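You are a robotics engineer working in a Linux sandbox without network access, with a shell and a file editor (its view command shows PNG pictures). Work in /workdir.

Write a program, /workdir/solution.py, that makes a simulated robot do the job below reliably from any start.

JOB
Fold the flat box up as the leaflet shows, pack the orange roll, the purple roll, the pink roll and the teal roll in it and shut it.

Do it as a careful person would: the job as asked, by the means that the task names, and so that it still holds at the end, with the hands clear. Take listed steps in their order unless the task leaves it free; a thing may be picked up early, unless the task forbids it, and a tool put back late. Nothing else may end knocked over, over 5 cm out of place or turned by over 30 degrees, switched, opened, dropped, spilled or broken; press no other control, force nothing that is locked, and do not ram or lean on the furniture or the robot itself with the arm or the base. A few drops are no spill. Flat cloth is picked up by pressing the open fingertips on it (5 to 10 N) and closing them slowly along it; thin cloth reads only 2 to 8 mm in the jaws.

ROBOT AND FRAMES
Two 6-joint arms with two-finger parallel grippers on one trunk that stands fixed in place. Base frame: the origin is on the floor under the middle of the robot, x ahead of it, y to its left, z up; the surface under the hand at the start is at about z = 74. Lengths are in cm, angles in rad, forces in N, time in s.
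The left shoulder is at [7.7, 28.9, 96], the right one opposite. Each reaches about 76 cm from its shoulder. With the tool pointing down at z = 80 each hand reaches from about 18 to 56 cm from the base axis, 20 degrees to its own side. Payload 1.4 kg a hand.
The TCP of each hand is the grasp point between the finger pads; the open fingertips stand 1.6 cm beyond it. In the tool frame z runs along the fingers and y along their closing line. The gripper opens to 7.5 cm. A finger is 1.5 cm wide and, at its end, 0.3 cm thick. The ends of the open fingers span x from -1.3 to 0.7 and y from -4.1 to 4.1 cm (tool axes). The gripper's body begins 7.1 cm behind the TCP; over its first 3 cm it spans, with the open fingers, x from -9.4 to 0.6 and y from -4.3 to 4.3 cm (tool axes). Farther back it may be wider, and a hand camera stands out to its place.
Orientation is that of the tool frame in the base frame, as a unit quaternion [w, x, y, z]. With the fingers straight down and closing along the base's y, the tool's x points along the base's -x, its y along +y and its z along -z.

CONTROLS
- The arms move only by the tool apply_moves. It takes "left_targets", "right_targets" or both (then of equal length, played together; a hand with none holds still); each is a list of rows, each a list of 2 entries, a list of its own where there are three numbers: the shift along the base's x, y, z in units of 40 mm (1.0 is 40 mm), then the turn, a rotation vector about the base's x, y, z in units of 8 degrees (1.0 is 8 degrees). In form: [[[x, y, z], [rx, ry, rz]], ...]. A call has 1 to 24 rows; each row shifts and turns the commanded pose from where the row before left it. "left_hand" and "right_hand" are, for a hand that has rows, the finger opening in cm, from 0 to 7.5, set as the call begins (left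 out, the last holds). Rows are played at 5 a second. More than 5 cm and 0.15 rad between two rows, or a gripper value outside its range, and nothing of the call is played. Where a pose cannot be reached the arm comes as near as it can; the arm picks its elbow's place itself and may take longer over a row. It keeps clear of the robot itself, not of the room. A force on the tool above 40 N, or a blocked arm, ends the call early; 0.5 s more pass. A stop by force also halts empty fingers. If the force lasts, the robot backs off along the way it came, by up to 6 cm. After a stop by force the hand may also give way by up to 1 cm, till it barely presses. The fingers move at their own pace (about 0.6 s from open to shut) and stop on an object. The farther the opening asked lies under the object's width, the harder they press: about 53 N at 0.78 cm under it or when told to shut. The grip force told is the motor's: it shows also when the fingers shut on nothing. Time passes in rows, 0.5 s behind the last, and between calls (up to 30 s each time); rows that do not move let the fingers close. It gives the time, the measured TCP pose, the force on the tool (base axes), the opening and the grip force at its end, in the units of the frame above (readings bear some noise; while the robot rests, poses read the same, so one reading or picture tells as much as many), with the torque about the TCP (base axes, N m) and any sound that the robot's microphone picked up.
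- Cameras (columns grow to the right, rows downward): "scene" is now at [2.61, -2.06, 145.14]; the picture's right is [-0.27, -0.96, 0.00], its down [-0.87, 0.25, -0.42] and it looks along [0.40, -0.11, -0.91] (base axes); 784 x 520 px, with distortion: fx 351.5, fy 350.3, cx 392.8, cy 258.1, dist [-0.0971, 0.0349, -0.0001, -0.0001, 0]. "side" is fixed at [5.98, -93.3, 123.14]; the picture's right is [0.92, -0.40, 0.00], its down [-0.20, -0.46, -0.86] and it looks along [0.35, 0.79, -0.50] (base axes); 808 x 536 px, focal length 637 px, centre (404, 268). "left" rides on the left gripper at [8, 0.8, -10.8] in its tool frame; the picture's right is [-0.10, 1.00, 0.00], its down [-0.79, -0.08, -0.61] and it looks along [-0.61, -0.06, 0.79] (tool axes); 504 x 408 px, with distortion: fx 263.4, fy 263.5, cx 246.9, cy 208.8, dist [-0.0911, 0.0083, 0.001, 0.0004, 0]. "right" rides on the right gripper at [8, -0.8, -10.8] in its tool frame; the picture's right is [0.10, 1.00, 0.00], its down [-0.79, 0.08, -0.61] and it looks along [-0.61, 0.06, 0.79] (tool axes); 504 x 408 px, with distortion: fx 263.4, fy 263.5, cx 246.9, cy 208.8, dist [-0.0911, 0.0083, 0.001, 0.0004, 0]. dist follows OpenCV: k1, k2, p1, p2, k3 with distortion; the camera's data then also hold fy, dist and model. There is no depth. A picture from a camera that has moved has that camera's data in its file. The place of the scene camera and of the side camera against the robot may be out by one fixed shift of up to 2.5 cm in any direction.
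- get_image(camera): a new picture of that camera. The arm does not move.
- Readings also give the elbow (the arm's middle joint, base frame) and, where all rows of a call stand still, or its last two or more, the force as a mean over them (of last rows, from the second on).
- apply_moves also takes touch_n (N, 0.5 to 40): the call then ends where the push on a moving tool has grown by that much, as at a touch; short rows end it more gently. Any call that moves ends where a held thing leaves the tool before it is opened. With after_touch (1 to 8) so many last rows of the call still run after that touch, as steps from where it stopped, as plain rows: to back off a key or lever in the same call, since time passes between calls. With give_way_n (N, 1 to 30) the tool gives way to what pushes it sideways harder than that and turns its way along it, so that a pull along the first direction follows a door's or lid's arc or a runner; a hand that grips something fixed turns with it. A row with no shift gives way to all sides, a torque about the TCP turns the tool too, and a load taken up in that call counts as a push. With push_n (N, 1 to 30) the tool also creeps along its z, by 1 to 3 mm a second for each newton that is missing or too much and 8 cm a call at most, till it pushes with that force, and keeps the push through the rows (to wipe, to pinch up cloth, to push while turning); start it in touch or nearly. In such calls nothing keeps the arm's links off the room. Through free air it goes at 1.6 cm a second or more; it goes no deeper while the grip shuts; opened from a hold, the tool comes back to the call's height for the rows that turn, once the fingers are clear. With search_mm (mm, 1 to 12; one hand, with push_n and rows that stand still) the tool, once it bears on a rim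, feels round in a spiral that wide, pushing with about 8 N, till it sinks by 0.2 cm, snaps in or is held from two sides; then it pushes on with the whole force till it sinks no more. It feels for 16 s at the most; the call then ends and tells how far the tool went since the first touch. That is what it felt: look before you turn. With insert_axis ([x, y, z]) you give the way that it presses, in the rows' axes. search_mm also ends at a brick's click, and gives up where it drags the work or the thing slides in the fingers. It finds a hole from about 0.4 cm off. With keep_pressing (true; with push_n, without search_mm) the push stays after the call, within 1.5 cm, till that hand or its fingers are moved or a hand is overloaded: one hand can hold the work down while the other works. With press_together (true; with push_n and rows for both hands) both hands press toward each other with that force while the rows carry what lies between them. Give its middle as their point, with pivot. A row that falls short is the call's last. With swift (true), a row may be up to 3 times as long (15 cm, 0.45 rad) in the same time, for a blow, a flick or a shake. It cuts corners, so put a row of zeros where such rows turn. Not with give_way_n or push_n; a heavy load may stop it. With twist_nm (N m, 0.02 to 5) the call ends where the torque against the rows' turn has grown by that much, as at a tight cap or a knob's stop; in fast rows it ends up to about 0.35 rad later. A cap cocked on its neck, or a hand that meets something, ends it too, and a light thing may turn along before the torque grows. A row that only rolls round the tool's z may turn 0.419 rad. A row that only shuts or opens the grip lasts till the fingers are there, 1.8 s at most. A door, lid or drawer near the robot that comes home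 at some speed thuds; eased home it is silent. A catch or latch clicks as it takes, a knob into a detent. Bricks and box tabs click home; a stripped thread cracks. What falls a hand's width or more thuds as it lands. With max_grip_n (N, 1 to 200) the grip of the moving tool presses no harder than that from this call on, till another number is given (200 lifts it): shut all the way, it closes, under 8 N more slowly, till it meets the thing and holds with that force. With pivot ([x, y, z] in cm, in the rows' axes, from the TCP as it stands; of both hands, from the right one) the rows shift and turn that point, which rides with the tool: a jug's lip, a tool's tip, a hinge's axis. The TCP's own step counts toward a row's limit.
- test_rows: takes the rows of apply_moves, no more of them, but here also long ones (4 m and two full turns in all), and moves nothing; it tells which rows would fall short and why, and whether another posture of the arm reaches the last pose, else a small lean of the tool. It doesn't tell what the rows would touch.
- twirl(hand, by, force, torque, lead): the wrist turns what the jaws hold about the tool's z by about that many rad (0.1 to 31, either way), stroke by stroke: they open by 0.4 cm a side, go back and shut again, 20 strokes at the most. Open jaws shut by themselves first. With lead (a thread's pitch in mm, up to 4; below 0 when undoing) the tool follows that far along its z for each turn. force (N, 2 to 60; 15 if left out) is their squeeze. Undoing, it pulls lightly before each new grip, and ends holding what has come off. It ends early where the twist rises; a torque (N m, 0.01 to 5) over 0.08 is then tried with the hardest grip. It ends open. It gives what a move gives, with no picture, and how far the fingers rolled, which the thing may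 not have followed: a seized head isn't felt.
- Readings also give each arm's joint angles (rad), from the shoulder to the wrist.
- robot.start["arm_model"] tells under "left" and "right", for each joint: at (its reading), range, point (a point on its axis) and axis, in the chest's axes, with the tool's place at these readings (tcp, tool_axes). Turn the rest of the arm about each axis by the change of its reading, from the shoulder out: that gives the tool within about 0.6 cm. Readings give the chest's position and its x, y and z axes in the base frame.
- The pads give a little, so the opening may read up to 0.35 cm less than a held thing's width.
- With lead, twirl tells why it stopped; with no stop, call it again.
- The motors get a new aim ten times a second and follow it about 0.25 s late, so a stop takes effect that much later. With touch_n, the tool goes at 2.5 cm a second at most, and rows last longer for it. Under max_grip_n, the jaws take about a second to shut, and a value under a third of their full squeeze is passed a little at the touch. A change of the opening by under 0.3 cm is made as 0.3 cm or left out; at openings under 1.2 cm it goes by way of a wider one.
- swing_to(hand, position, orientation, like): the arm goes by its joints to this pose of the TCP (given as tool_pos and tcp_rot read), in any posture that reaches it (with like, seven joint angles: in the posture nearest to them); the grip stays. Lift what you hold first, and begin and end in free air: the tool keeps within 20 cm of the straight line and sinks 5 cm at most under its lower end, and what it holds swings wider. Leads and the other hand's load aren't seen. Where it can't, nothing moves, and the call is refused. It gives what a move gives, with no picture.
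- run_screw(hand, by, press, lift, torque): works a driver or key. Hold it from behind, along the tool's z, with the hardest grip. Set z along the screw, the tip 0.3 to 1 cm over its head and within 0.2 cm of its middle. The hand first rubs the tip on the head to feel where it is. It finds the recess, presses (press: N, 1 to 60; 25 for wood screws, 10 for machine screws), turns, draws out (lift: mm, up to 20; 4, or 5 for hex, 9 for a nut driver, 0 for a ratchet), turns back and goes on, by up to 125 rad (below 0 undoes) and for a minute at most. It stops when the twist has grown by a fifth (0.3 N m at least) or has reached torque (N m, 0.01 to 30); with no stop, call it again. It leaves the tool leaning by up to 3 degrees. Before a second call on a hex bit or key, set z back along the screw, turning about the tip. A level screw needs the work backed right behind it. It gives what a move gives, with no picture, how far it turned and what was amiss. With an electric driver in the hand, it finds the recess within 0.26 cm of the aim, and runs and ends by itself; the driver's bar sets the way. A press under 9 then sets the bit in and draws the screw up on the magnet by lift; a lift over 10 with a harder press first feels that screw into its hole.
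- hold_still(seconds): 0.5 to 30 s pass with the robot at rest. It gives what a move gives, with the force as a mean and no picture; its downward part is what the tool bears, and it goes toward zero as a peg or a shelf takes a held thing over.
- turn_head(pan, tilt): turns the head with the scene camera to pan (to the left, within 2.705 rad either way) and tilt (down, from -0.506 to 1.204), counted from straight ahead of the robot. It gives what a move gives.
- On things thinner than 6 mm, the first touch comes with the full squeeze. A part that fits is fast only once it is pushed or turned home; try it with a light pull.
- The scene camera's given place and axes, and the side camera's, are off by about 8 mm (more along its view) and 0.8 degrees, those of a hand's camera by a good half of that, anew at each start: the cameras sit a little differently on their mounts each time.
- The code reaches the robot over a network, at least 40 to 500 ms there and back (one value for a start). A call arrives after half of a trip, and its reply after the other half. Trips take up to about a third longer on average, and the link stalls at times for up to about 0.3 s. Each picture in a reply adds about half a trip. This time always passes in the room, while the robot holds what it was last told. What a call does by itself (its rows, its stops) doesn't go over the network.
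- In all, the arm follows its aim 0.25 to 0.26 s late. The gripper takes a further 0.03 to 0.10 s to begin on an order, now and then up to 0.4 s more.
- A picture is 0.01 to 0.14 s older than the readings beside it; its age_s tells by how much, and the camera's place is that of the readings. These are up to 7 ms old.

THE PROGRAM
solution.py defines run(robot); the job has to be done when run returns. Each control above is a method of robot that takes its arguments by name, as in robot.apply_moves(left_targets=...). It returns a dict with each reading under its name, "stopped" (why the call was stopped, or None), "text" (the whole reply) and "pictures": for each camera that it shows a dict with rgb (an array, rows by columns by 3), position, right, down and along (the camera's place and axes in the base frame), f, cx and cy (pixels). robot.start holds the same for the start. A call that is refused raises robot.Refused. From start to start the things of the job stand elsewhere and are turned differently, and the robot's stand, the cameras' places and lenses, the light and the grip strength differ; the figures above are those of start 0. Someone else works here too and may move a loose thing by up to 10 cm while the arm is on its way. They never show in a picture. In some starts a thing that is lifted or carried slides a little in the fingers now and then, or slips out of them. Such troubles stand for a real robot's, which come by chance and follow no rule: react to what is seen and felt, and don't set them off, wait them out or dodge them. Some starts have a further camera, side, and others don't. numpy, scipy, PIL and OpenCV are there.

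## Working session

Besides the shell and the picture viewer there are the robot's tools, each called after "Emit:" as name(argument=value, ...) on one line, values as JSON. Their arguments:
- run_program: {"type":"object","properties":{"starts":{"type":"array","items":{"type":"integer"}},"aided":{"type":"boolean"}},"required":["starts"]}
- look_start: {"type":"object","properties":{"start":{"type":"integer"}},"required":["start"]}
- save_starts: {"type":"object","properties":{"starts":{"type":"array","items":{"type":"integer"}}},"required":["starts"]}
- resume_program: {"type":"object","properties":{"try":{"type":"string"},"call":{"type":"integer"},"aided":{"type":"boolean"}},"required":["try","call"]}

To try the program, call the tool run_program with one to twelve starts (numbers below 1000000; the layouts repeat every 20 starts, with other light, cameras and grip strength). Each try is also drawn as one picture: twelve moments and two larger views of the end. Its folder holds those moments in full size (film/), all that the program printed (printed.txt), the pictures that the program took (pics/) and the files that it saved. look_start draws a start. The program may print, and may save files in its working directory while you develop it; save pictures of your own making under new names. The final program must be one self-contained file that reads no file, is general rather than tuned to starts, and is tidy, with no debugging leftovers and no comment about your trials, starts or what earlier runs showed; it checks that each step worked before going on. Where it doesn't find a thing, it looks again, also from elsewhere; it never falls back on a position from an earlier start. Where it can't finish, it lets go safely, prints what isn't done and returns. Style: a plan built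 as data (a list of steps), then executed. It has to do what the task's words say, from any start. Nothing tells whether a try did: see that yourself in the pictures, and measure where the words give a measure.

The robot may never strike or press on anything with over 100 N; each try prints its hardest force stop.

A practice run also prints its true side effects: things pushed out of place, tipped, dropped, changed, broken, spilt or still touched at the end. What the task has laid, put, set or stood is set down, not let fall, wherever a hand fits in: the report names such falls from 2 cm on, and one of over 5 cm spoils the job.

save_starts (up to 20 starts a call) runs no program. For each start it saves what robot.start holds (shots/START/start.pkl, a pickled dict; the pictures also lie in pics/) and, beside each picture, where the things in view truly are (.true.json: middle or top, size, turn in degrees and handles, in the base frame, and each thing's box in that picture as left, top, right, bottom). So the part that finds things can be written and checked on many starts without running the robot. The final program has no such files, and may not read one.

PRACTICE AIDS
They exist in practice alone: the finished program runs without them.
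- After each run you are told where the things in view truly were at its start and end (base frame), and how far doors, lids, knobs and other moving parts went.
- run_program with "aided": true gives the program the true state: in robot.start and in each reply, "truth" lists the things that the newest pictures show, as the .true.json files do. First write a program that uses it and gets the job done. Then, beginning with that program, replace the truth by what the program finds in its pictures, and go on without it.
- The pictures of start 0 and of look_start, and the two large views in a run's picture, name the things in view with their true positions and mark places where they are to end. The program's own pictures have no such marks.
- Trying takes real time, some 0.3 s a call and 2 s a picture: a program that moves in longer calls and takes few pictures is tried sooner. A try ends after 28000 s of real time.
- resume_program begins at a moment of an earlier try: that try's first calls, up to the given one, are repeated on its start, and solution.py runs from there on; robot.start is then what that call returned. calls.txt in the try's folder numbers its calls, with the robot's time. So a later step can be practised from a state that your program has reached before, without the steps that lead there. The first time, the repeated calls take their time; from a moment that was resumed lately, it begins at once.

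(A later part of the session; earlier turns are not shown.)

View /workdir/v/m0.png

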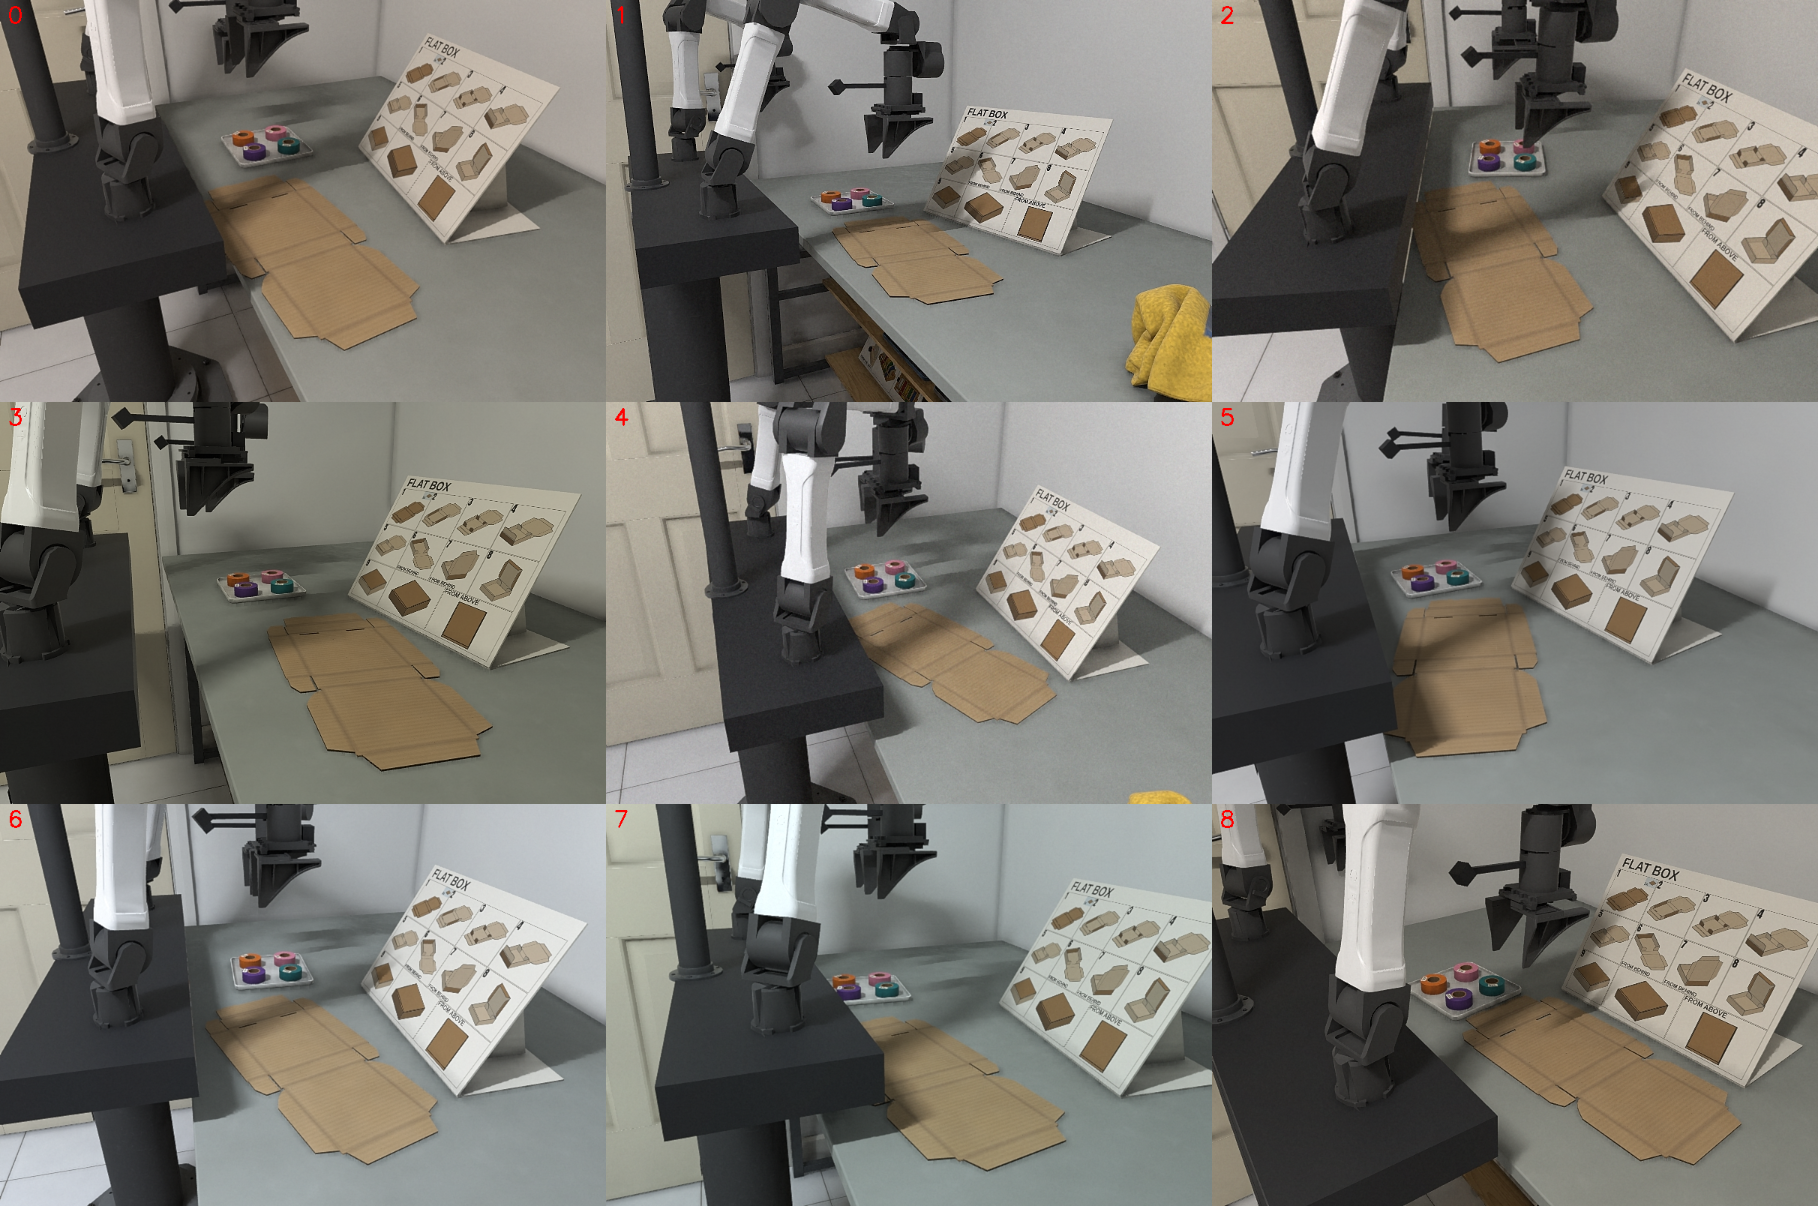

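```bash
cd /workdir; cat > solution.py <<'EOF'
import numpy as np, pickle, json
from scipy.spatial.transform import Rotation as Rot
DOWN=np.array([[-1,0,0],[0,1,0],[0,0,-1.]])
def q2R(q): return Rot.from_quat([q[1],q[2],q[3],q[0]]).as_matrix()
def rv(v): return Rot.from_rotvec(np.radians(v)).as_matrix()
def run(robot):
    st=robot.start
    print([a for a in dir(robot) if not a.startswith('_')])
    cmd={h:(np.array(st[h+'_tool_pos']),q2R(st[h+'_tcp_rot'])) for h in ('left','right')}
    def go(h,p,R,**kw):
        p0,R0=cmd[h]; p=np.array(p,float)
        d=p-p0; r=Rot.from_matrix(R@R0.T).as_rotvec()
        n=int(max(1,np.ceil(np.linalg.norm(d)/3),np.ceil(np.linalg.norm(r)/0.12)))
        row=[list(d/n/4),list(np.degrees(r)/n/8)]
        o=robot.apply_moves(**{h+'_targets':[row]*n},**kw)
        cmd[h]=(p,R)
        print(h,p,o[h+'_tool_pos'],np.degrees(Rot.from_matrix(q2R(o[h+'_tcp_rot'])@R.T).as_rotvec()).round(1),o[h+'_force'],o['stopped'],list(o['pictures']))
        return o
    o=go('left',[30,30,100],DOWN); print(o['text'])
    print({k:type(v) for k,v in o.items()})
    for y in (-12,-24,-36):
        for x,z in ((52,103),(45,94)):
            o=go('right',[x,y,z],rv([0,-30,0])@DOWN)
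            o=robot.get_image(camera='right')
    print(o['text']); print(json.dumps(o.get('truth')))
    for y in (-50,-35,-20):
        o=go('right',[38,y,90],rv([0,10,0])@DOWN)
        o=robot.get_image(camera='right')
        print(json.dumps(o.get('truth')))
    o=go('right',[20,-55,105],rv([0,0,-60])@DOWN)
    o=robot.get_image(camera='scene')
    o=robot.get_image(camera='side')
EOF
```

```text
(no output)
```

Emit:
run_program(starts=[0], aided=true)

```text
start 0: the program ran to its end; ended at 33 s after 22 calls; force stops 0; side effects: none; picture: runs/002_start0/film.png
truly, at the start (base frame, cm): flat box middle [30.7, -24.7, 74.1], turned -175.0 degrees; orange roll middle [35.7, 11.8, 75.5], turned -140.0 degrees; flat box inside top [30.7, -24.9, 74.3], turned -175.0 degrees; purple roll middle [35.7, 3.2, 75.5], turned -105.0 degrees; pink roll middle [44.3, 11.8, 75.5], turned -70.0 degrees; teal roll middle [44.3, 3.2, 75.5], turned -35.0 degrees; label roll tray middle [40.0, 7.5, 74.6], turned -90.0 degrees; flat box front wall middle [29.7, -14.1, 74.1], turned to -0.0 degrees (shut 90.0, open 0.0); flat box wall top middle [29.5, -11.9, 74.1], turned to 0.0 degrees (shut 90.0, open 0.0); flat box inner wall middle [29.3, -9.6, 74.1], turned to 0.0 degrees (shut 90.0, open 0.0); flat box right front ear middle [19.7, -14.9, 74.1], turned to 0.0 degrees (shut 90.0, open 0.0); flat box right side middle [20.6, -25.6, 74.1], turned to 0.0 degrees (shut 90.0, open 0.0); flat box left front ear middle [39.8, -13.1, 74.1], turned to 0.0 degrees (shut 90.0, open 0.0); flat box left side middle [40.8, -23.8, 74.1], turned to 0.0 degrees (shut 90.0, open 0.0); flat box back wall middle [31.7, -35.3, 74.1], turned to -0.0 degrees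 (shut 90.0, open 0.0); flat box right back ear middle [21.6, -36.1, 74.1], turned to 0.0 degrees (shut 90.0, open 0.0)
truly, at the end (base frame, cm): flat box middle [30.7, -24.7, 74.1], turned -175.0 degrees; orange roll middle [35.7, 11.8, 75.5], turned -140.0 degrees; flat box inside top [30.7, -24.9, 74.3], turned -175.0 degrees; purple roll middle [35.7, 3.2, 75.5], turned -105.0 degrees; pink roll middle [44.3, 11.8, 75.5], turned -70.0 degrees; teal roll middle [44.3, 3.2, 75.5], turned -35.0 degrees; flat box right lid wing middle [23.4, -46.5, 74.1], turned to 0.0 degrees (shut 90.0, open 0.0); flat box lid middle [32.6, -45.4, 74.1], turned to 0.0 degrees (shut 90.0, open 0.0); flat box lid flap middle [33.4, -55.0, 74.1], turned to 0.0 degrees (shut 90.0, open 0.0); flat box right back ear middle [21.6, -36.1, 74.1], turned to 0.0 degrees (shut 90.0, open 0.0); flat box back wall middle [31.7, -35.3, 74.1], turned to -0.0 degrees (shut 90.0, open 0.0); door lever middle [8.9, 57.2, 102.1], turned to -0.0 degrees (shut 0.0, open 40.0); flat box left lid wing middle [41.7, -44.8, 74.1], turned to 0.0 degrees (shut 90.0, open 0.0); label roll tray middle [40.0, 7.5, 74.6], turned -90.0 degrees; flat box right side middle [20.6, -25.6, 74.1], turned to 0.0 degrees (shut 90.0, open 0.0); flat box left back ear middle [41.7, -34.3, 74.1], turned to 0.0 degrees (shut 90.0, open 0.0)
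truly, parts that move: flat box front wall turns from 90 (shut) to 0 (open) degrees: -0 at the start, -0 to -0 on the way, -0 at the end; flat box wall top turns from 90 (shut) to 0 (open) degrees: 0 at the start, 0 to 0 on the way, 0 at the end; flat box inner wall turns from 90 (shut) to 0 (open) degrees: 0 at the start, 0 to 0 on the way, 0 at the end; flat box right front ear turns from 90 (shut) to 0 (open) degrees: 0 at the start, 0 to 0 on the way, 0 at the end; flat box right side turns from 90 (shut) to 0 (open) degrees: 0 at the start, 0 to 0 on the way, 0 at the end; flat box left front ear turns from 90 (shut) to 0 (open) degrees: 0 at the start, 0 to 0 on the way, 0 at the end; flat box left side turns from 90 (shut) to 0 (open) degrees: 0 at the start, 0 to 0 on the way, 0 at the end; flat box back wall turns from 90 (shut) to 0 (open) degrees: -0 at the start, -0 to -0 on the way, -0 at the end
", "top": [30.7, -24.9, 74.3], "size": [13.6, 13.6], "yaw": -175.0}, {"name": "purple roll", "centre": [35.7, 3.2, 75.5], "size": [5.4, 5.4, 2.2], "yaw": -105.0, "tilt": 0, "foot_top_z": [74.4, 76.6]}, {"name": "pink roll", "centre": [44.3, 11.8, 75.5], "size": [5.4, 5.4, 2.2], "yaw": -70.0, "tilt": 0, "foot_top_z": [74.4, 76.6]}, {"name": "teal roll", "centre": [44.3, 3.2, 75.5], "size": [5.4, 5.4, 2.2], "yaw": -35.0, "tilt": 0, "foot_top_z": [74.4, 76.6]}, {"name": "flat box left side", "centre": [40.8, -23.8, 74.1], "moves": "turns", "axis": [0.09, -1.0, 0.0], "pivot": [38.8, -24.0, 74.1], "now": 0.0, "shut_open": [90.0, 0.0]}, {"name": "flat box left front ear", "centre": [39.8, -13.1, 74.1], "handles": [[38.8, -11.4, 74.1]], "moves": "turns", "axis": [1.0, 0.09, 0.0], "pivot": [40.1, -15.5, 74.1], "now": 0.0, "shut_open": [90.0, 0.0]}, {"name": "flat box front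 wall", "centre": [29.7, -14.1, 74.1], "moves": "turns", "axis": [1.0, 0.09, 0.0], "pivot": [29.9, -16.1, 74.1], "now": -0.0, "shut_open": [90.0, 0.0]}, {"name": "flat box wall top", "centre": [29.5, -11.9, 74.1], "moves": "turns", "axis": [1.0, 0.09, 0.0], "pivot": [29.6, -12.2, 74.1], "now": 0.0, "shut_open": [90.0, 0.0]}, {"name": "flat box inner wall", "centre": [29.3, -9.6, 74.1], "handles": [[29.2, -8.5, 74.1]], "moves": "turns", "axis": [1.0, 0.09, 0.0], "pivot": [29.5, -11.5, 74.1], "now": 0.0, "shut_open": [90.0, 0.0]}, {"name": "flat box left back ear", "centre": [41.7, -34.3, 74.1], "handles": [[41.0, -36.0, 74.1]], "moves": "turns", "axis": [-1.0, -0.09, 0.0], "pivot": [41.6, -32.1, 74.1], "now": 0.0, "shut_open": [90.0, 0.0]}, {"name": "flat box back wall", "centre": [31.7, -35.3, 74.1], "moves": "turns", "axis": [-1.0, -0.09, 0.0], "pivot": [31.5, -33.3, 74.1], "now": -0.0, "shut_open": [90.0, 0.0]}, {"name": "flat box right side", "centre": [20.6, -25.6, 74.1], "moves": "turns", "axis": [-0.09, 1.0, 0.0], "pivot": [22.6, -25.5, 74.1], "now": 0.0, "shut_open": [90.0, 0.0]}, {"name": "flat box right front ear", "centre": [19.7, -14.9, 74.1], "handles": [[19.9, -13.1, 74.1]], "moves": "turns", "axis": [1.0, 0.09, 0.0], "pivot": [19.8, -17.4, 74.1], "now": 0.0, "shut_open": [90.0, 0.0]}, {"name": "flat box right back ear", "centre": [21.6, -36.1, 74.1], "handles": [[22.2, -37.7, 74.1]], "moves": "turns", "axis": [-1.0, -0.09, 0.0], "pivot": [21.3, -33.9, 74.1], "now": 0.0, "shut_open": [90.0, 0.0]}]
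right [ 20. -55. 105.] [22.39, -50.01, 102.69] [0.1 0.7 7.2] [-2.1, 1.6, -2.1] None []
```

```bash
cd /workdir; ls runs/002_start0 runs/002_start0/*/; cut -c1-400 runs/002_start0/printed.txt | grep -v '^\[{' | head -80; cat runs/002_start0/calls.txt | cut -c1-150|head
```

```text
runs/002_start0:
calls.txt
film
film.png
pics
printed.txt
solution.py

runs/002_start0/film/:
00_0s.png
01_5s.png
02_5s.png
03_11s.png
04_16s.png
05_16s.png
06_22s.png
07_22s.png
08_27s.png
09_32s.png
10_32s.png
11_33s.png

runs/002_start0/pics/:
000_left.json
000_left.png
000_right.json
000_right.png
000_scene.json
000_scene.png
000_side.json
000_side.png
003_right.json
003_right.png
006_right.json
006_right.png
008_right.json
008_right.png
011_right.json
011_right.png
013_right.json
013_right.png
016_right.json
016_right.png
018_right.json
018_right.png
021_right.json
021_right.png
023_right.json
023_right.png
026_scene.json
026_scene.png
027_side.json
027_side.png
['Refused', 'start']
left [ 30.  30. 100.] [30.5, 30.03, 99.6] [ 0.9 -0.3  1.8] [2.3, 0.8, 0.0] None []
time_s: 2.2
left_tool_pos: [30.5, 30.03, 99.6]
left_tcp_rot: [0.003, -0.016, 1.0, 0.008]
left_force: [2.3, 0.8, 0.0]
left_torque: [-0.02, -0.06, 0.03]
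left_opening: 7.5
left_finger_force: 0.0
left_joint angles: [0.003, 0.061, 0.0, 1.7, 1.377, 1.587, 0.033]
left_elbow: [9.6, 29.99, 122.41]
right_tool_pos: [27.91, -18.1, 102.21]
right_tcp_rot: [-0.002, -0.005, 1.0, 0.007]
right_force: [-0.3, 1.1, 0.8]
right_torque: [-0.02, -0.05, 0.01]
right_opening: 7.5
right_finger_force: 0.0
right_joint angles: [0.419, 0.073, 0.0, 1.583, 1.484, 1.557, 0.408]
right_elbow: [9.59, -28.4, 122.3]
left joints allow a turn about the tool's z of: [2.094, -2.094]
chest position: [-0.01, 0.01, 95.98]
chest axes: [[1.0, 0.0, 0.0], [0.0, 1.0, 0.0], [0.0, 0.0, 1.0]]
head pan, tilt: [-0.278, 1.14]
{'stopped': <class 'NoneType'>, 'text': <class 'str'>, 'time_s': <class 'float'>, 'left_tool_pos': <class 'list'>, 'left_tcp_rot': <class 'list'>, 'left_force': <class 'list'>, 'left_torque': <class 'list'>, 'left_opening': <class 'float'>, 'left_finger_force': <class 'float'>, 'left_joint angles': <class 'list'>, 'left_elbow': <class 'list'>, 'right_tool_pos': <class 'list'>, 'right_tcp_rot': <cl
right [ 52. -12. 103.] [51.07, -11.58, 103.27] [1.1 1.  0.3] [-4.1, -1.8, -2.7] None []
right [ 45. -12.  94.] [44.27, -12.37, 92.68] [-1.4  4.   1.2] [4.6, 1.6, 0.6] None []
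right [ 52. -24. 103.] [52.46, -24.1, 103.79] [-0.1 -2.6 -1.4] [-4.2, -0.2, -1.9] None []
right [ 45. -24.  94.] [44.25, -24.34, 92.93] [-1.   3.8  0.3] [3.4, 0.4, 0.3] None []
right [ 52. -36. 103.] [52.61, -36.2, 103.87] [-0.9 -2.8 -1.4] [-4.1, -0.3, -2.2] None []
right [ 45. -36.  94.] [44.24, -35.88, 92.88] [ 0.2  3.9 -0.7] [3.3, 0.3, 0.7] None []
taken
right [ 38. -50.  90.] [38.73, -49.67, 89.92] [ 0.  -2.8 -1.3] [-3.0, 1.7, -0.9] None []
right [ 38. -35.  90.] [37.8, -35.38, 89.4] [-0.1  1.8  1.7] [5.7, 0.2, 0.0] None []
right [ 38. -20.  90.] [38.03, -20.47, 90.17] [-0.2 -0.9  1.7] [-4.3, -0.6, -1.2] None []
right [ 20. -55. 105.] [22.39, -50.01, 102.69] [0.1 0.7 7.2] [-2.1, 1.6, -2.1] None []
1 2.2 s apply_moves
2 5.0 s apply_moves
3 5.4 s get_image
4 7.4 s apply_moves
5 8.0 s get_image
6 10.4 s apply_moves
7 10.9 s get_image
8 12.9 s apply_moves
9 13.4 s get_image
10 15.8 s apply_moves
```

```bash
cd /workdir; python3 -c "
import cv2,numpy as np
n=[3,8,13,6,11,16,18,21,23]
ims=[cv2.imread(f'runs/002_start0/pics/{i:03d}_right.png')[::-1,::-1] for i in n]
cv2.imwrite(f'v/m0.png',np.vstack([np.hstack(ims[k*3:k*3+3]) for k in range(3)]))
"
```

```text
(no output)
```

View /workdir/v/m0.png

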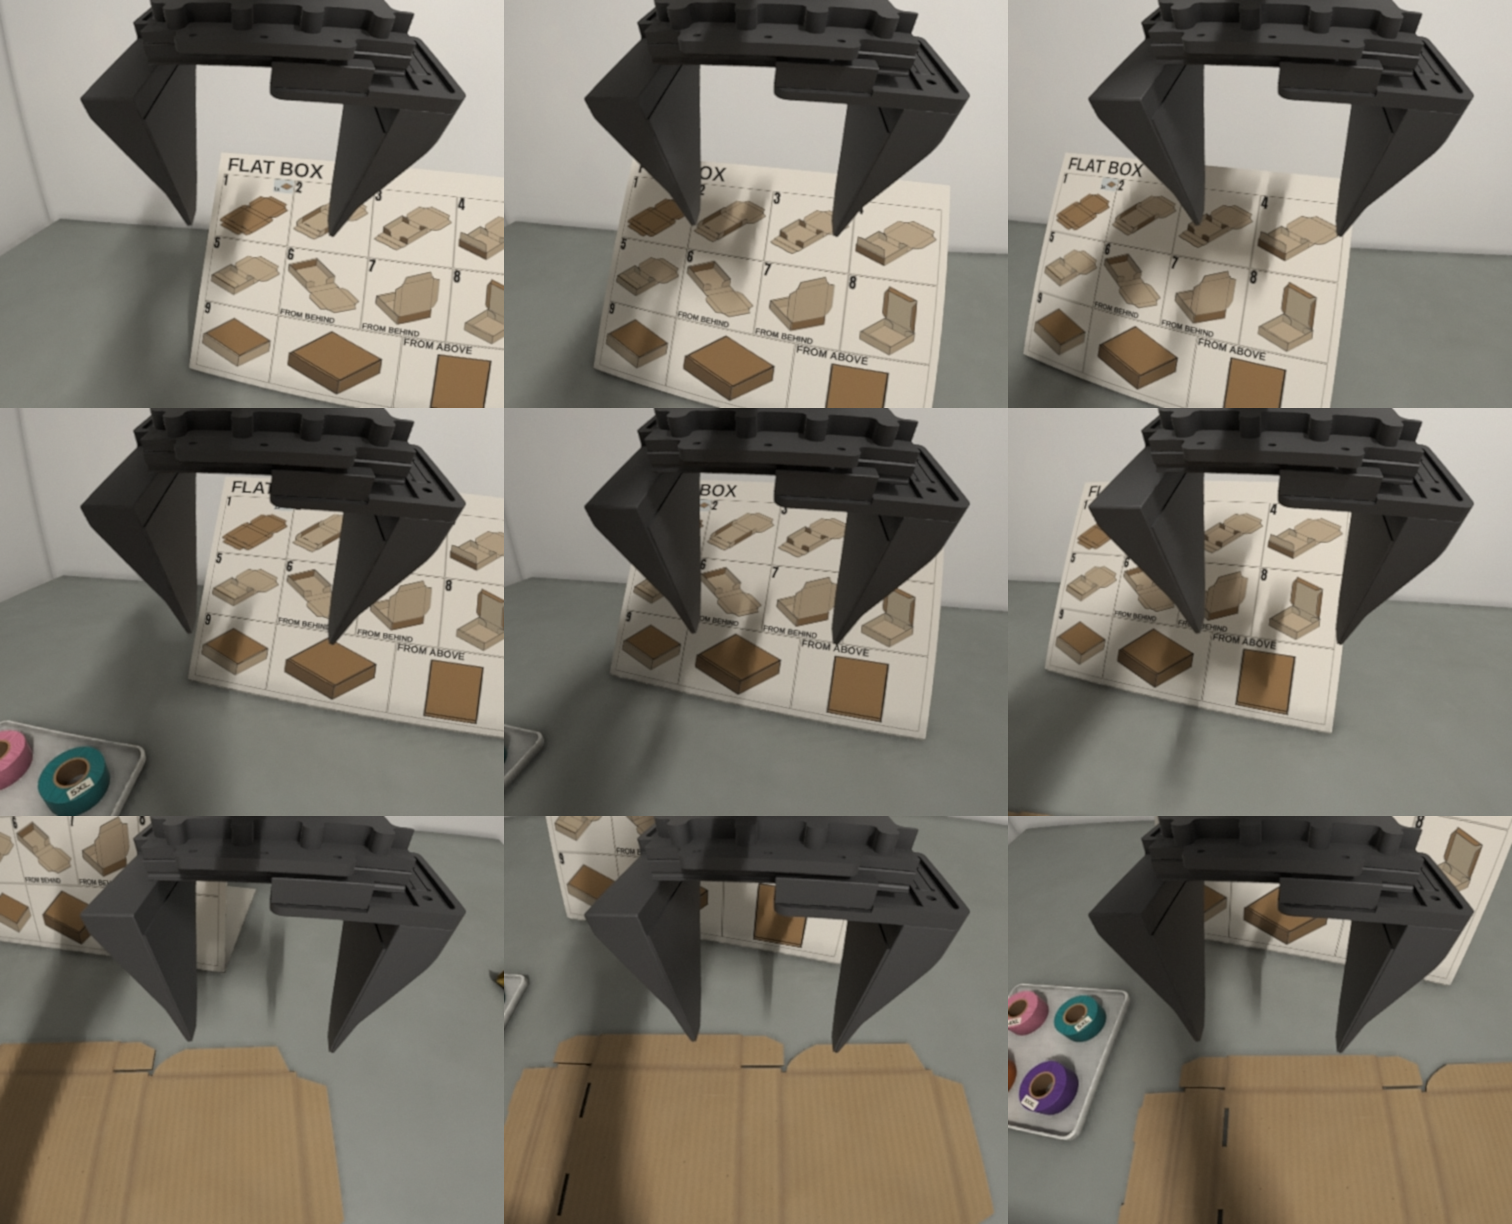

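View /workdir/runs/002_start0/pics/026_scene.png

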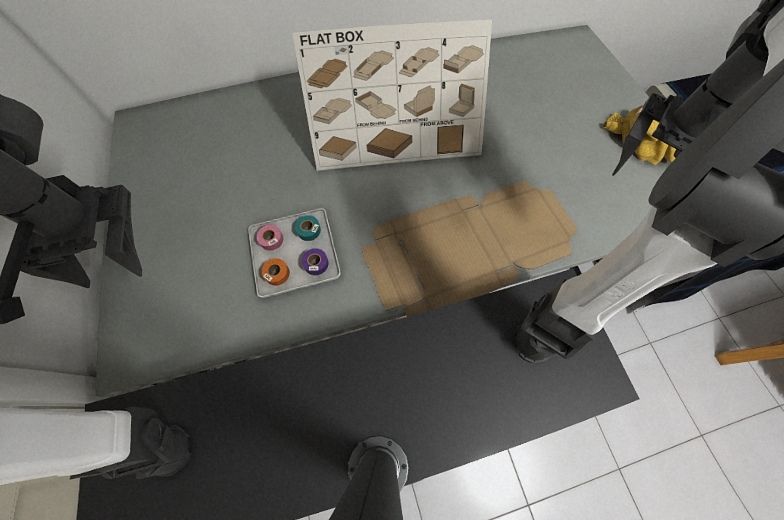

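```bash
cd /workdir; cat > cam.py <<'EOF'
import numpy as np, cv2, json
def load(path):
    c=json.load(open(path+'.json')); c['rgb']=cv2.imread(path+'.png')[:,:,::-1].copy(); return c
def K(c): return np.array([[c['f'],0,c['cx']],[0,c.get('fy',c['f']),c['cy']],[0,0,1.]])
def D(c): return np.array(c.get('dist',[0]*5),float)
def Rm(c):
    R=np.array([c['right'],c['down'],c['along']]).T
    u,_,v=np.linalg.svd(R); return u@v
def ray(c,uv):
    p=cv2.undistortPointsIter(np.array(uv,float).reshape(-1,1,2),K(c),D(c),None,None,(3,50,1e-9)).reshape(-1,2)
    d=np.c_[p,np.ones(len(p))]@Rm(c).T
    return d/np.linalg.norm(d,axis=1,keepdims=True)
def onz(c,uv,z):
    d=ray(c,uv); o=np.array(c['position']); return o+d*((z-o[2])/d[:,2:3])
def proj(c,P):
    q=(np.array(P,float).reshape(-1,3)-c['position'])@Rm(c)
    return cv2.projectPoints(q,np.zeros(3),np.zeros(3),K(c),D(c))[0].reshape(-1,2)
def tri(obs):
    A=np.zeros((3,3));b=np.zeros(3)
    for c,uv in obs:
        d=ray(c,uv)[0];M=np.eye(3)-np.outer(d,d);A+=M;b+=M@c['position']
    return np.linalg.solve(A,b)
EOF
python3 -c "
from cam import *
a=load('runs/002_start0/pics/026_scene');b=load('runs/002_start0/pics/000_side')
for u,v in [((317,170),(477,195)),((482,155),(594,323)),((293,33),(571,44)),((491,19),(746,118))]:
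    print(tri([(a,u),(b,v)]).round(1))
print(onz(a,[(115,110),(589,25),(97,398),(578,268)],74).round(1))
print(tri([(a,(578,268)),(b,(299,345))]),tri([(a,(639,399)),(b,(25,385))]))
"
```

```text
[62.   0.7 75.3]
[ 55.7 -41.1  75.1]
[ 77.   -1.8 101.4]
[ 70.7 -43.4 101.2]
[[ 103.6   55.3   74. ]
 [ 101.7 -101.6   74. ]
 [  20.6   53.9   74. ]
 [  20.2  -50.5   74. ]]
[ 17.12249065 -42.97539626  84.96349623] [ -6.86113773 -41.00675457  86.41531367]
```

```bash
cd /workdir; python3 - <<'EOF'
s=open('solution.py').read()
s=s[:s.index("    o=go('left'")]+'''
    go('left',[30,30,100],DOWN)
    A=np.array([62,.7,74.5]);U=np.array([-6.3,-41.8,0]);V=np.array([15,-2.3,26.3])
    n=np.cross(U,V);n/=np.linalg.norm(n)
    if n[0]>0:n=-n
    R=rv([0,0,-8.6])@rv([0,-62,0])@DOWN
    go('right',[50,-10,104],R)
    for v,us in ((0.9,(0.14,0.38,0.62,0.86)),(0.62,(0.86,0.62,0.38,0.14)),(0.45,(0.14,))):
        for u in us:
            go('right',A+U*u+V*v+n*4.5,R,right_hand=7.5)
            robot.get_image(camera='right')
'''
open('solution.py','w').write(s)
EOF
```

```text
(no output)
```

Emit:
run_program(starts=[0])

```text
start 0: the program ran to its end; ended at 28 s after 20 calls; force stops 0; side effects: none; picture: runs/003_start0/film.png
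truly, at the start (base frame, cm): flat box middle [30.7, -24.7, 74.1], turned -175.0 degrees; orange roll middle [35.7, 11.8, 75.5], turned -140.0 degrees; flat box inside top [30.7, -24.9, 74.3], turned -175.0 degrees; purple roll middle [35.7, 3.2, 75.5], turned -105.0 degrees; pink roll middle [44.3, 11.8, 75.5], turned -70.0 degrees; teal roll middle [44.3, 3.2, 75.5], turned -35.0 degrees; label roll tray middle [40.0, 7.5, 74.6], turned -90.0 degrees; flat box front wall middle [29.7, -14.1, 74.1], turned to -0.0 degrees (shut 90.0, open 0.0); flat box wall top middle [29.5, -11.9, 74.1], turned to 0.0 degrees (shut 90.0, open 0.0); flat box inner wall middle [29.3, -9.6, 74.1], turned to 0.0 degrees (shut 90.0, open 0.0); flat box right front ear middle [19.7, -14.9, 74.1], turned to 0.0 degrees (shut 90.0, open 0.0); flat box right side middle [20.6, -25.6, 74.1], turned to 0.0 degrees (shut 90.0, open 0.0); flat box left front ear middle [39.8, -13.1, 74.1], turned to 0.0 degrees (shut 90.0, open 0.0); flat box left side middle [40.8, -23.8, 74.1], turned to 0.0 degrees (shut 90.0, open 0.0); flat box back wall middle [31.7, -35.3, 74.1], turned to -0.0 degrees (shut 90.0, open 0.0); flat box right back ear middle [21.6, -36.1, 74.1], turned to 0.0 degrees (shut 90.0, open 0.0)
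truly, at the end (base frame, cm): flat box middle [30.7, -24.7, 74.1], turned -175.0 degrees; orange roll middle [35.7, 11.8, 75.5], turned -140.0 degrees; flat box inside top [30.7, -24.9, 74.3], turned -175.0 degrees; purple roll middle [35.7, 3.2, 75.5], turned -105.0 degrees; pink roll middle [44.3, 11.8, 75.5], turned -70.0 degrees; teal roll middle [44.3, 3.2, 75.5], turned -35.0 degrees; box leaflet middle [66.9, -24.0, 87.3], turned -99.0 degrees; flat box left front ear middle [39.8, -13.1, 74.1], turned to 0.0 degrees (shut 90.0, open 0.0); label roll tray middle [40.0, 7.5, 74.6], turned -90.0 degrees; flat box left side middle [40.8, -23.8, 74.1], turned to 0.0 degrees (shut 90.0, open 0.0); door lever middle [8.9, 57.2, 102.1], turned to -0.0 degrees (shut 0.0, open 40.0); flat box inner wall middle [29.3, -9.6, 74.1], turned to 0.0 degrees (shut 90.0, open 0.0); flat box wall top middle [29.5, -11.9, 74.1], turned to 0.0 degrees (shut 90.0, open 0.0); flat box front wall middle [29.7, -14.1, 74.1], turned to -0.0 degrees (shut 90.0, open 0.0); flat box left back ear middle [41.7, -34.3, 74.1], turned to 0.0 degrees (shut 90.0, open 0.0); flat box back wall middle [31.7, -35.3, 74.1], turned to -0.0 degrees (shut 90.0, open 0.0)
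truly, parts that move: flat box front wall turns from 90 (shut) to 0 (open) degrees: -0 at the start, -0 to -0 on the way, -0 at the end; flat box wall top turns from 90 (shut) to 0 (open) degrees: 0 at the start, 0 to 0 on the way, 0 at the end; flat box inner wall turns from 90 (shut) to 0 (open) degrees: 0 at the start, 0 to 0 on the way, 0 at the end; flat box right front ear turns from 90 (shut) to 0 (open) degrees: 0 at the start, 0 to 0 on the way, 0 at the end; flat box right side turns from 90 (shut) to 0 (open) degrees: 0 at the start, 0 to 0 on the way, 0 at the end; flat box left front ear turns from 90 (shut) to 0 (open) degrees: 0 at the start, 0 to 0 on the way, 0 at the end; flat box left side turns from 90 (shut) to 0 (open) degrees: 0 at the start, 0 to 0 on the way, 0 at the end; flat box back wall turns from 90 (shut) to 0 (open) degrees: -0 at the start, -0 to -0 on the way, -0 at the end
['Refused', 'start']
left [ 30.  30. 100.] [30.5, 30.03, 99.6] [ 0.9 -0.3  1.8] [2.3, 0.8, 0.0] None []
right [ 50. -10. 104.] [49.65, -10.06, 104.68] [1.4 0.8 0.2] [1.2, 0.0, 2.1] None []
right [ 70.76383433  -6.641109   100.4189937 ] [68.24, -6.89, 102.15] [ 1.  -2.1 -0.7] [-3.0, -0.7, 0.1] None []
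right [ 69.25183433 -16.673109   100.4189937 ] [66.6, -17.36, 99.34] [-0.6  2.  -1.8] [5.4, 1.9, 0.3] None []
right [ 67.73983433 -26.705109   100.4189937 ] [65.24, -27.29, 99.12] [-0.2  2.3 -1.8] [5.4, 1.2, 0.6] None []
right [ 66.22783433 -36.737109   100.4189937 ] [63.89, -37.5, 99.25] [ 0.3  2.2 -1.9] [4.8, -0.3, 0.6] None []
right [ 62.02783433 -36.093109    93.0549937 ] [58.76, -36.72, 90.94] [ 0.7  4.8 -1. ] [4.0, -0.8, -1.2] None []
right [ 63.53983433 -26.061109    93.0549937 ] [61.05, -26.37, 94.43] [-0.  -1.5  1.8] [-4.2, -1.2, 0.3] None []
right [ 65.05183433 -16.029109    93.0549937 ] [62.44, -16.32, 94.39] [ 0.4 -1.1  1.8] [-4.5, -1.3, -0.1] None []
right [66.56383433 -5.997109   93.0549937 ] [64.08, -6.25, 94.76] [ 0.8 -1.4  1.5] [-5.5, -2.8, -1.5] None []
right [64.01383433 -5.606109   88.5839937 ] [61.14, -6.26, 88.95] [-1.2  2.2  1.1] [0.7, 1.8, -0.1] None []
```

```bash
cd /workdir; python3 -c "
import cv2,numpy as np,glob
fs=sorted(glob.glob('runs/003_start0/pics/*_right.png'))[1:]
ims=[cv2.imread(f)[::-1,::-1][130:] for f in fs]
ims=[ims[i] for i in (0,1,2,3,7,6,5,4,8)]
cv2.imwrite(f'v/m0.png',cv2.resize(np.vstack([np.hstack(ims[k*3:k*3+3]) for k in range(3)]),None,fx=1.3,fy=1.3,interpolation=cv2.INTER_CUBIC))
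"
```

```text
(no output)
```

View /workdir/v/m0.png

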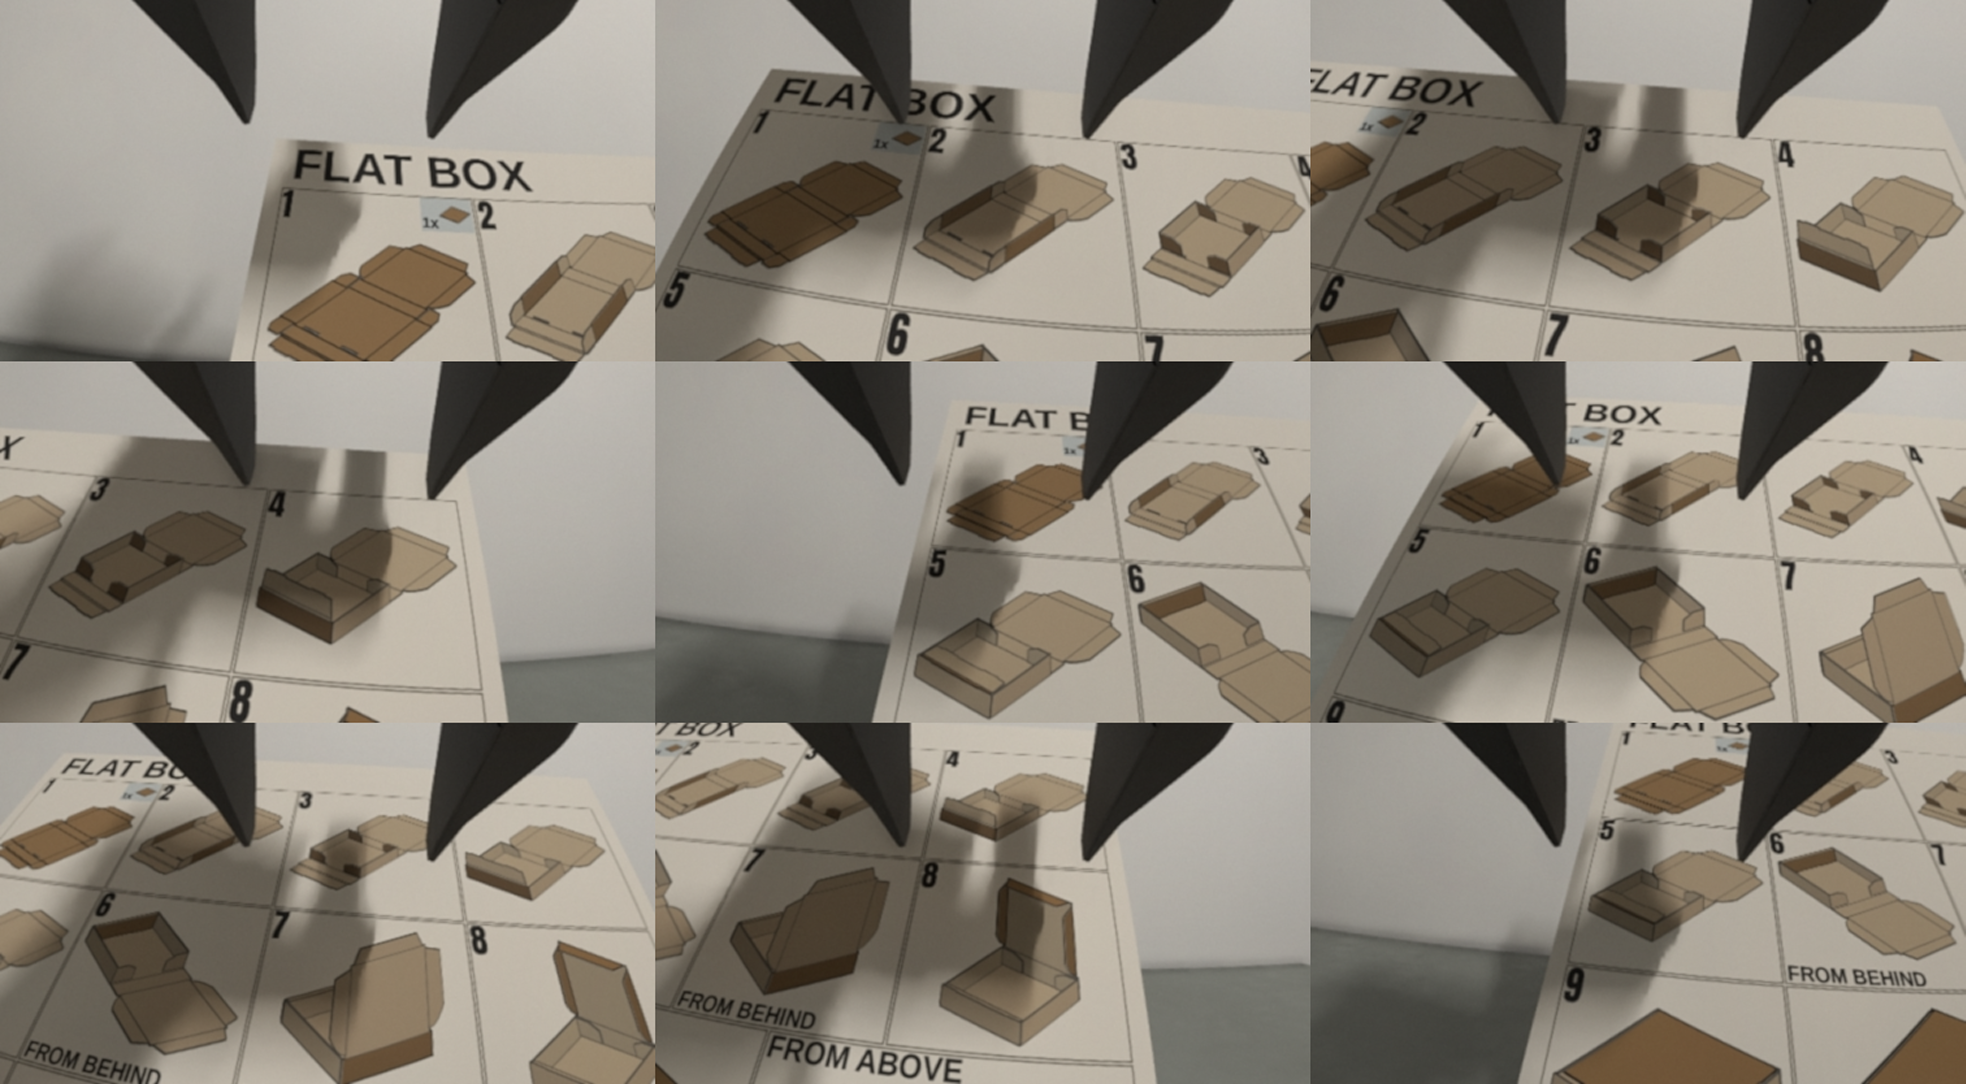

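```bash
cd /workdir
cat > lib0.py <<'EOF'
import numpy as np, pickle, json, cv2
from scipy.spatial.transform import Rotation as Rot
DOWN=np.array([[-1,0,0],[0,1,0],[0,0,-1.]])
J6=[0,1,3,4,5,6]
def q2R(q): return Rot.from_quat([q[1],q[2],q[3],q[0]]).as_matrix()
def rv(v): return cv2.Rodrigues(np.radians(np.array(v,float)))[0]
def rotvec(R): return Rot.from_matrix(R).as_rotvec()
def ortho(R):
    u,_,v=np.linalg.svd(R); return u@v
class Kin:
    def __init__(s,start,h):
        m=start['arm_model'][h]; C=np.array(start['chest axes']).T; c=np.array(start['chest position'])
        s.at=np.array(m['at'])[J6]; s.rng=np.array(m['range'])[J6]
        s.pt=np.array(m['point'])[J6]@C.T+c; s.ax=np.array(m['axis'])[J6]@C.T
        s.ax/=np.linalg.norm(s.ax,axis=1,keepdims=True)
        s.p=C@m['tcp']+c; s.R=ortho(C@np.array(m['tool_axes']).T)
    def fk(s,q,full=False):
        R=np.eye(3);t=np.zeros(3);A=[];P=[]
        for i in range(6):
            A.append(R@s.ax[i]);P.append(R@s.pt[i]+t)
            Ri=cv2.Rodrigues(s.ax[i]*(q[i]-s.at[i]))[0]
            t=t+R@(s.pt[i]-Ri@s.pt[i]);R=R@Ri
        p=R@s.p+t
        if full:
            A=np.array(A);P=np.array(P)
            return p,R@s.R,np.vstack([np.cross(A,p-P).T,A.T]),P
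        return p,R@s.R
    def ik(s,p,R,q,n=40):
        q=np.array(q,float);W=np.array([1,1,1,20,20,20.])
        for _ in range(n):
            p1,R1,J,_=s.fk(q,True)
            e=np.r_[p-p1,cv2.Rodrigues(R@R1.T)[0].ravel()]*W
            if np.linalg.norm(e)<1e-3:break
            J=J*W[:,None]
            d=np.linalg.solve(J.T@J+.3*np.eye(6),J.T@e)
            q=np.clip(q+d*min(1,.4/np.abs(d).max()),s.rng[:,0],s.rng[:,1])
        return q,np.linalg.norm(e)
EOF
cat > e1.py <<'EOF'
def run(robot):
    st=robot.start; log=[]
    cmd={h:(np.array(st[h+'_tool_pos']),q2R(st[h+'_tcp_rot'])) for h in ('left','right')}
    def go(T,n=None,**kw):
        N=1;D={}
        for h,(p,R) in T.items():
            p0,R0=cmd[h]; d=np.array(p,float)-p0; r=rotvec(R@R0.T); D[h]=(d,r)
            N=int(max(N,np.ceil(np.linalg.norm(d)/2),np.ceil(np.linalg.norm(r)/0.08)))
        N=min(n or N,24)
        o=robot.apply_moves(**{h+'_targets':[[list(d/N/4),list(np.degrees(r)/N/8)]]*N for h,(d,r) in D.items()},**kw)
        for h,(p,R) in T.items(): cmd[h]=(np.array(p,float),R)
        log.append((dict(cmd),{k:v for k,v in o.items() if k!='pictures'}))
        return o
    rng=np.random.default_rng(0)
    kin={h:Kin(st,h) for h in cmd}
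    go({'left':([33,25,95],DOWN),'right':([33,-25,95],DOWN)})
    for i in range(40):
        T={}
        for h,sg in (('left',1),('right',-1)):
            while 1:
                p=np.array([38,sg*24,90])+rng.uniform(-1,1,3)*[7,9,5]
                R=rv(rng.uniform(-1,1,3)*[20,20,0])@rv([0,0,rng.uniform(-35,35)])@DOWN
                q,e=kin[h].ik(p,R,kin[h].at)
                if e<.01 and np.min(np.r_[q-kin[h].rng[:,0],kin[h].rng[:,1]-q])>.15:break
            T[h]=(p,R)
        go(T)
        if i%4==0:
            o=robot.hold_still(seconds=1.5); log.append((dict(cmd),{k:v for k,v in o.items() if k!='pictures'}))
    go({'left':([33,25,90],DOWN),'right':([33,-25,90],DOWN)})
    for ax in range(3):
        for s in [1]*8+[-1]*16+[1]*8:
            go({h:(cmd[h][0]+np.eye(3)[ax]*s*.25,DOWN) for h in cmd},n=1)
    pickle.dump((log,{k:v for k,v in st.items() if k!='pictures'}),open('log.pkl','wb'))
    print(log[-1][1]['text'])
    print(robot.test_rows(right_targets=[[[10,0,0],[0,0,0]]]))
EOF
cat lib0.py e1.py > solution.py
```

```text
(no output)
```

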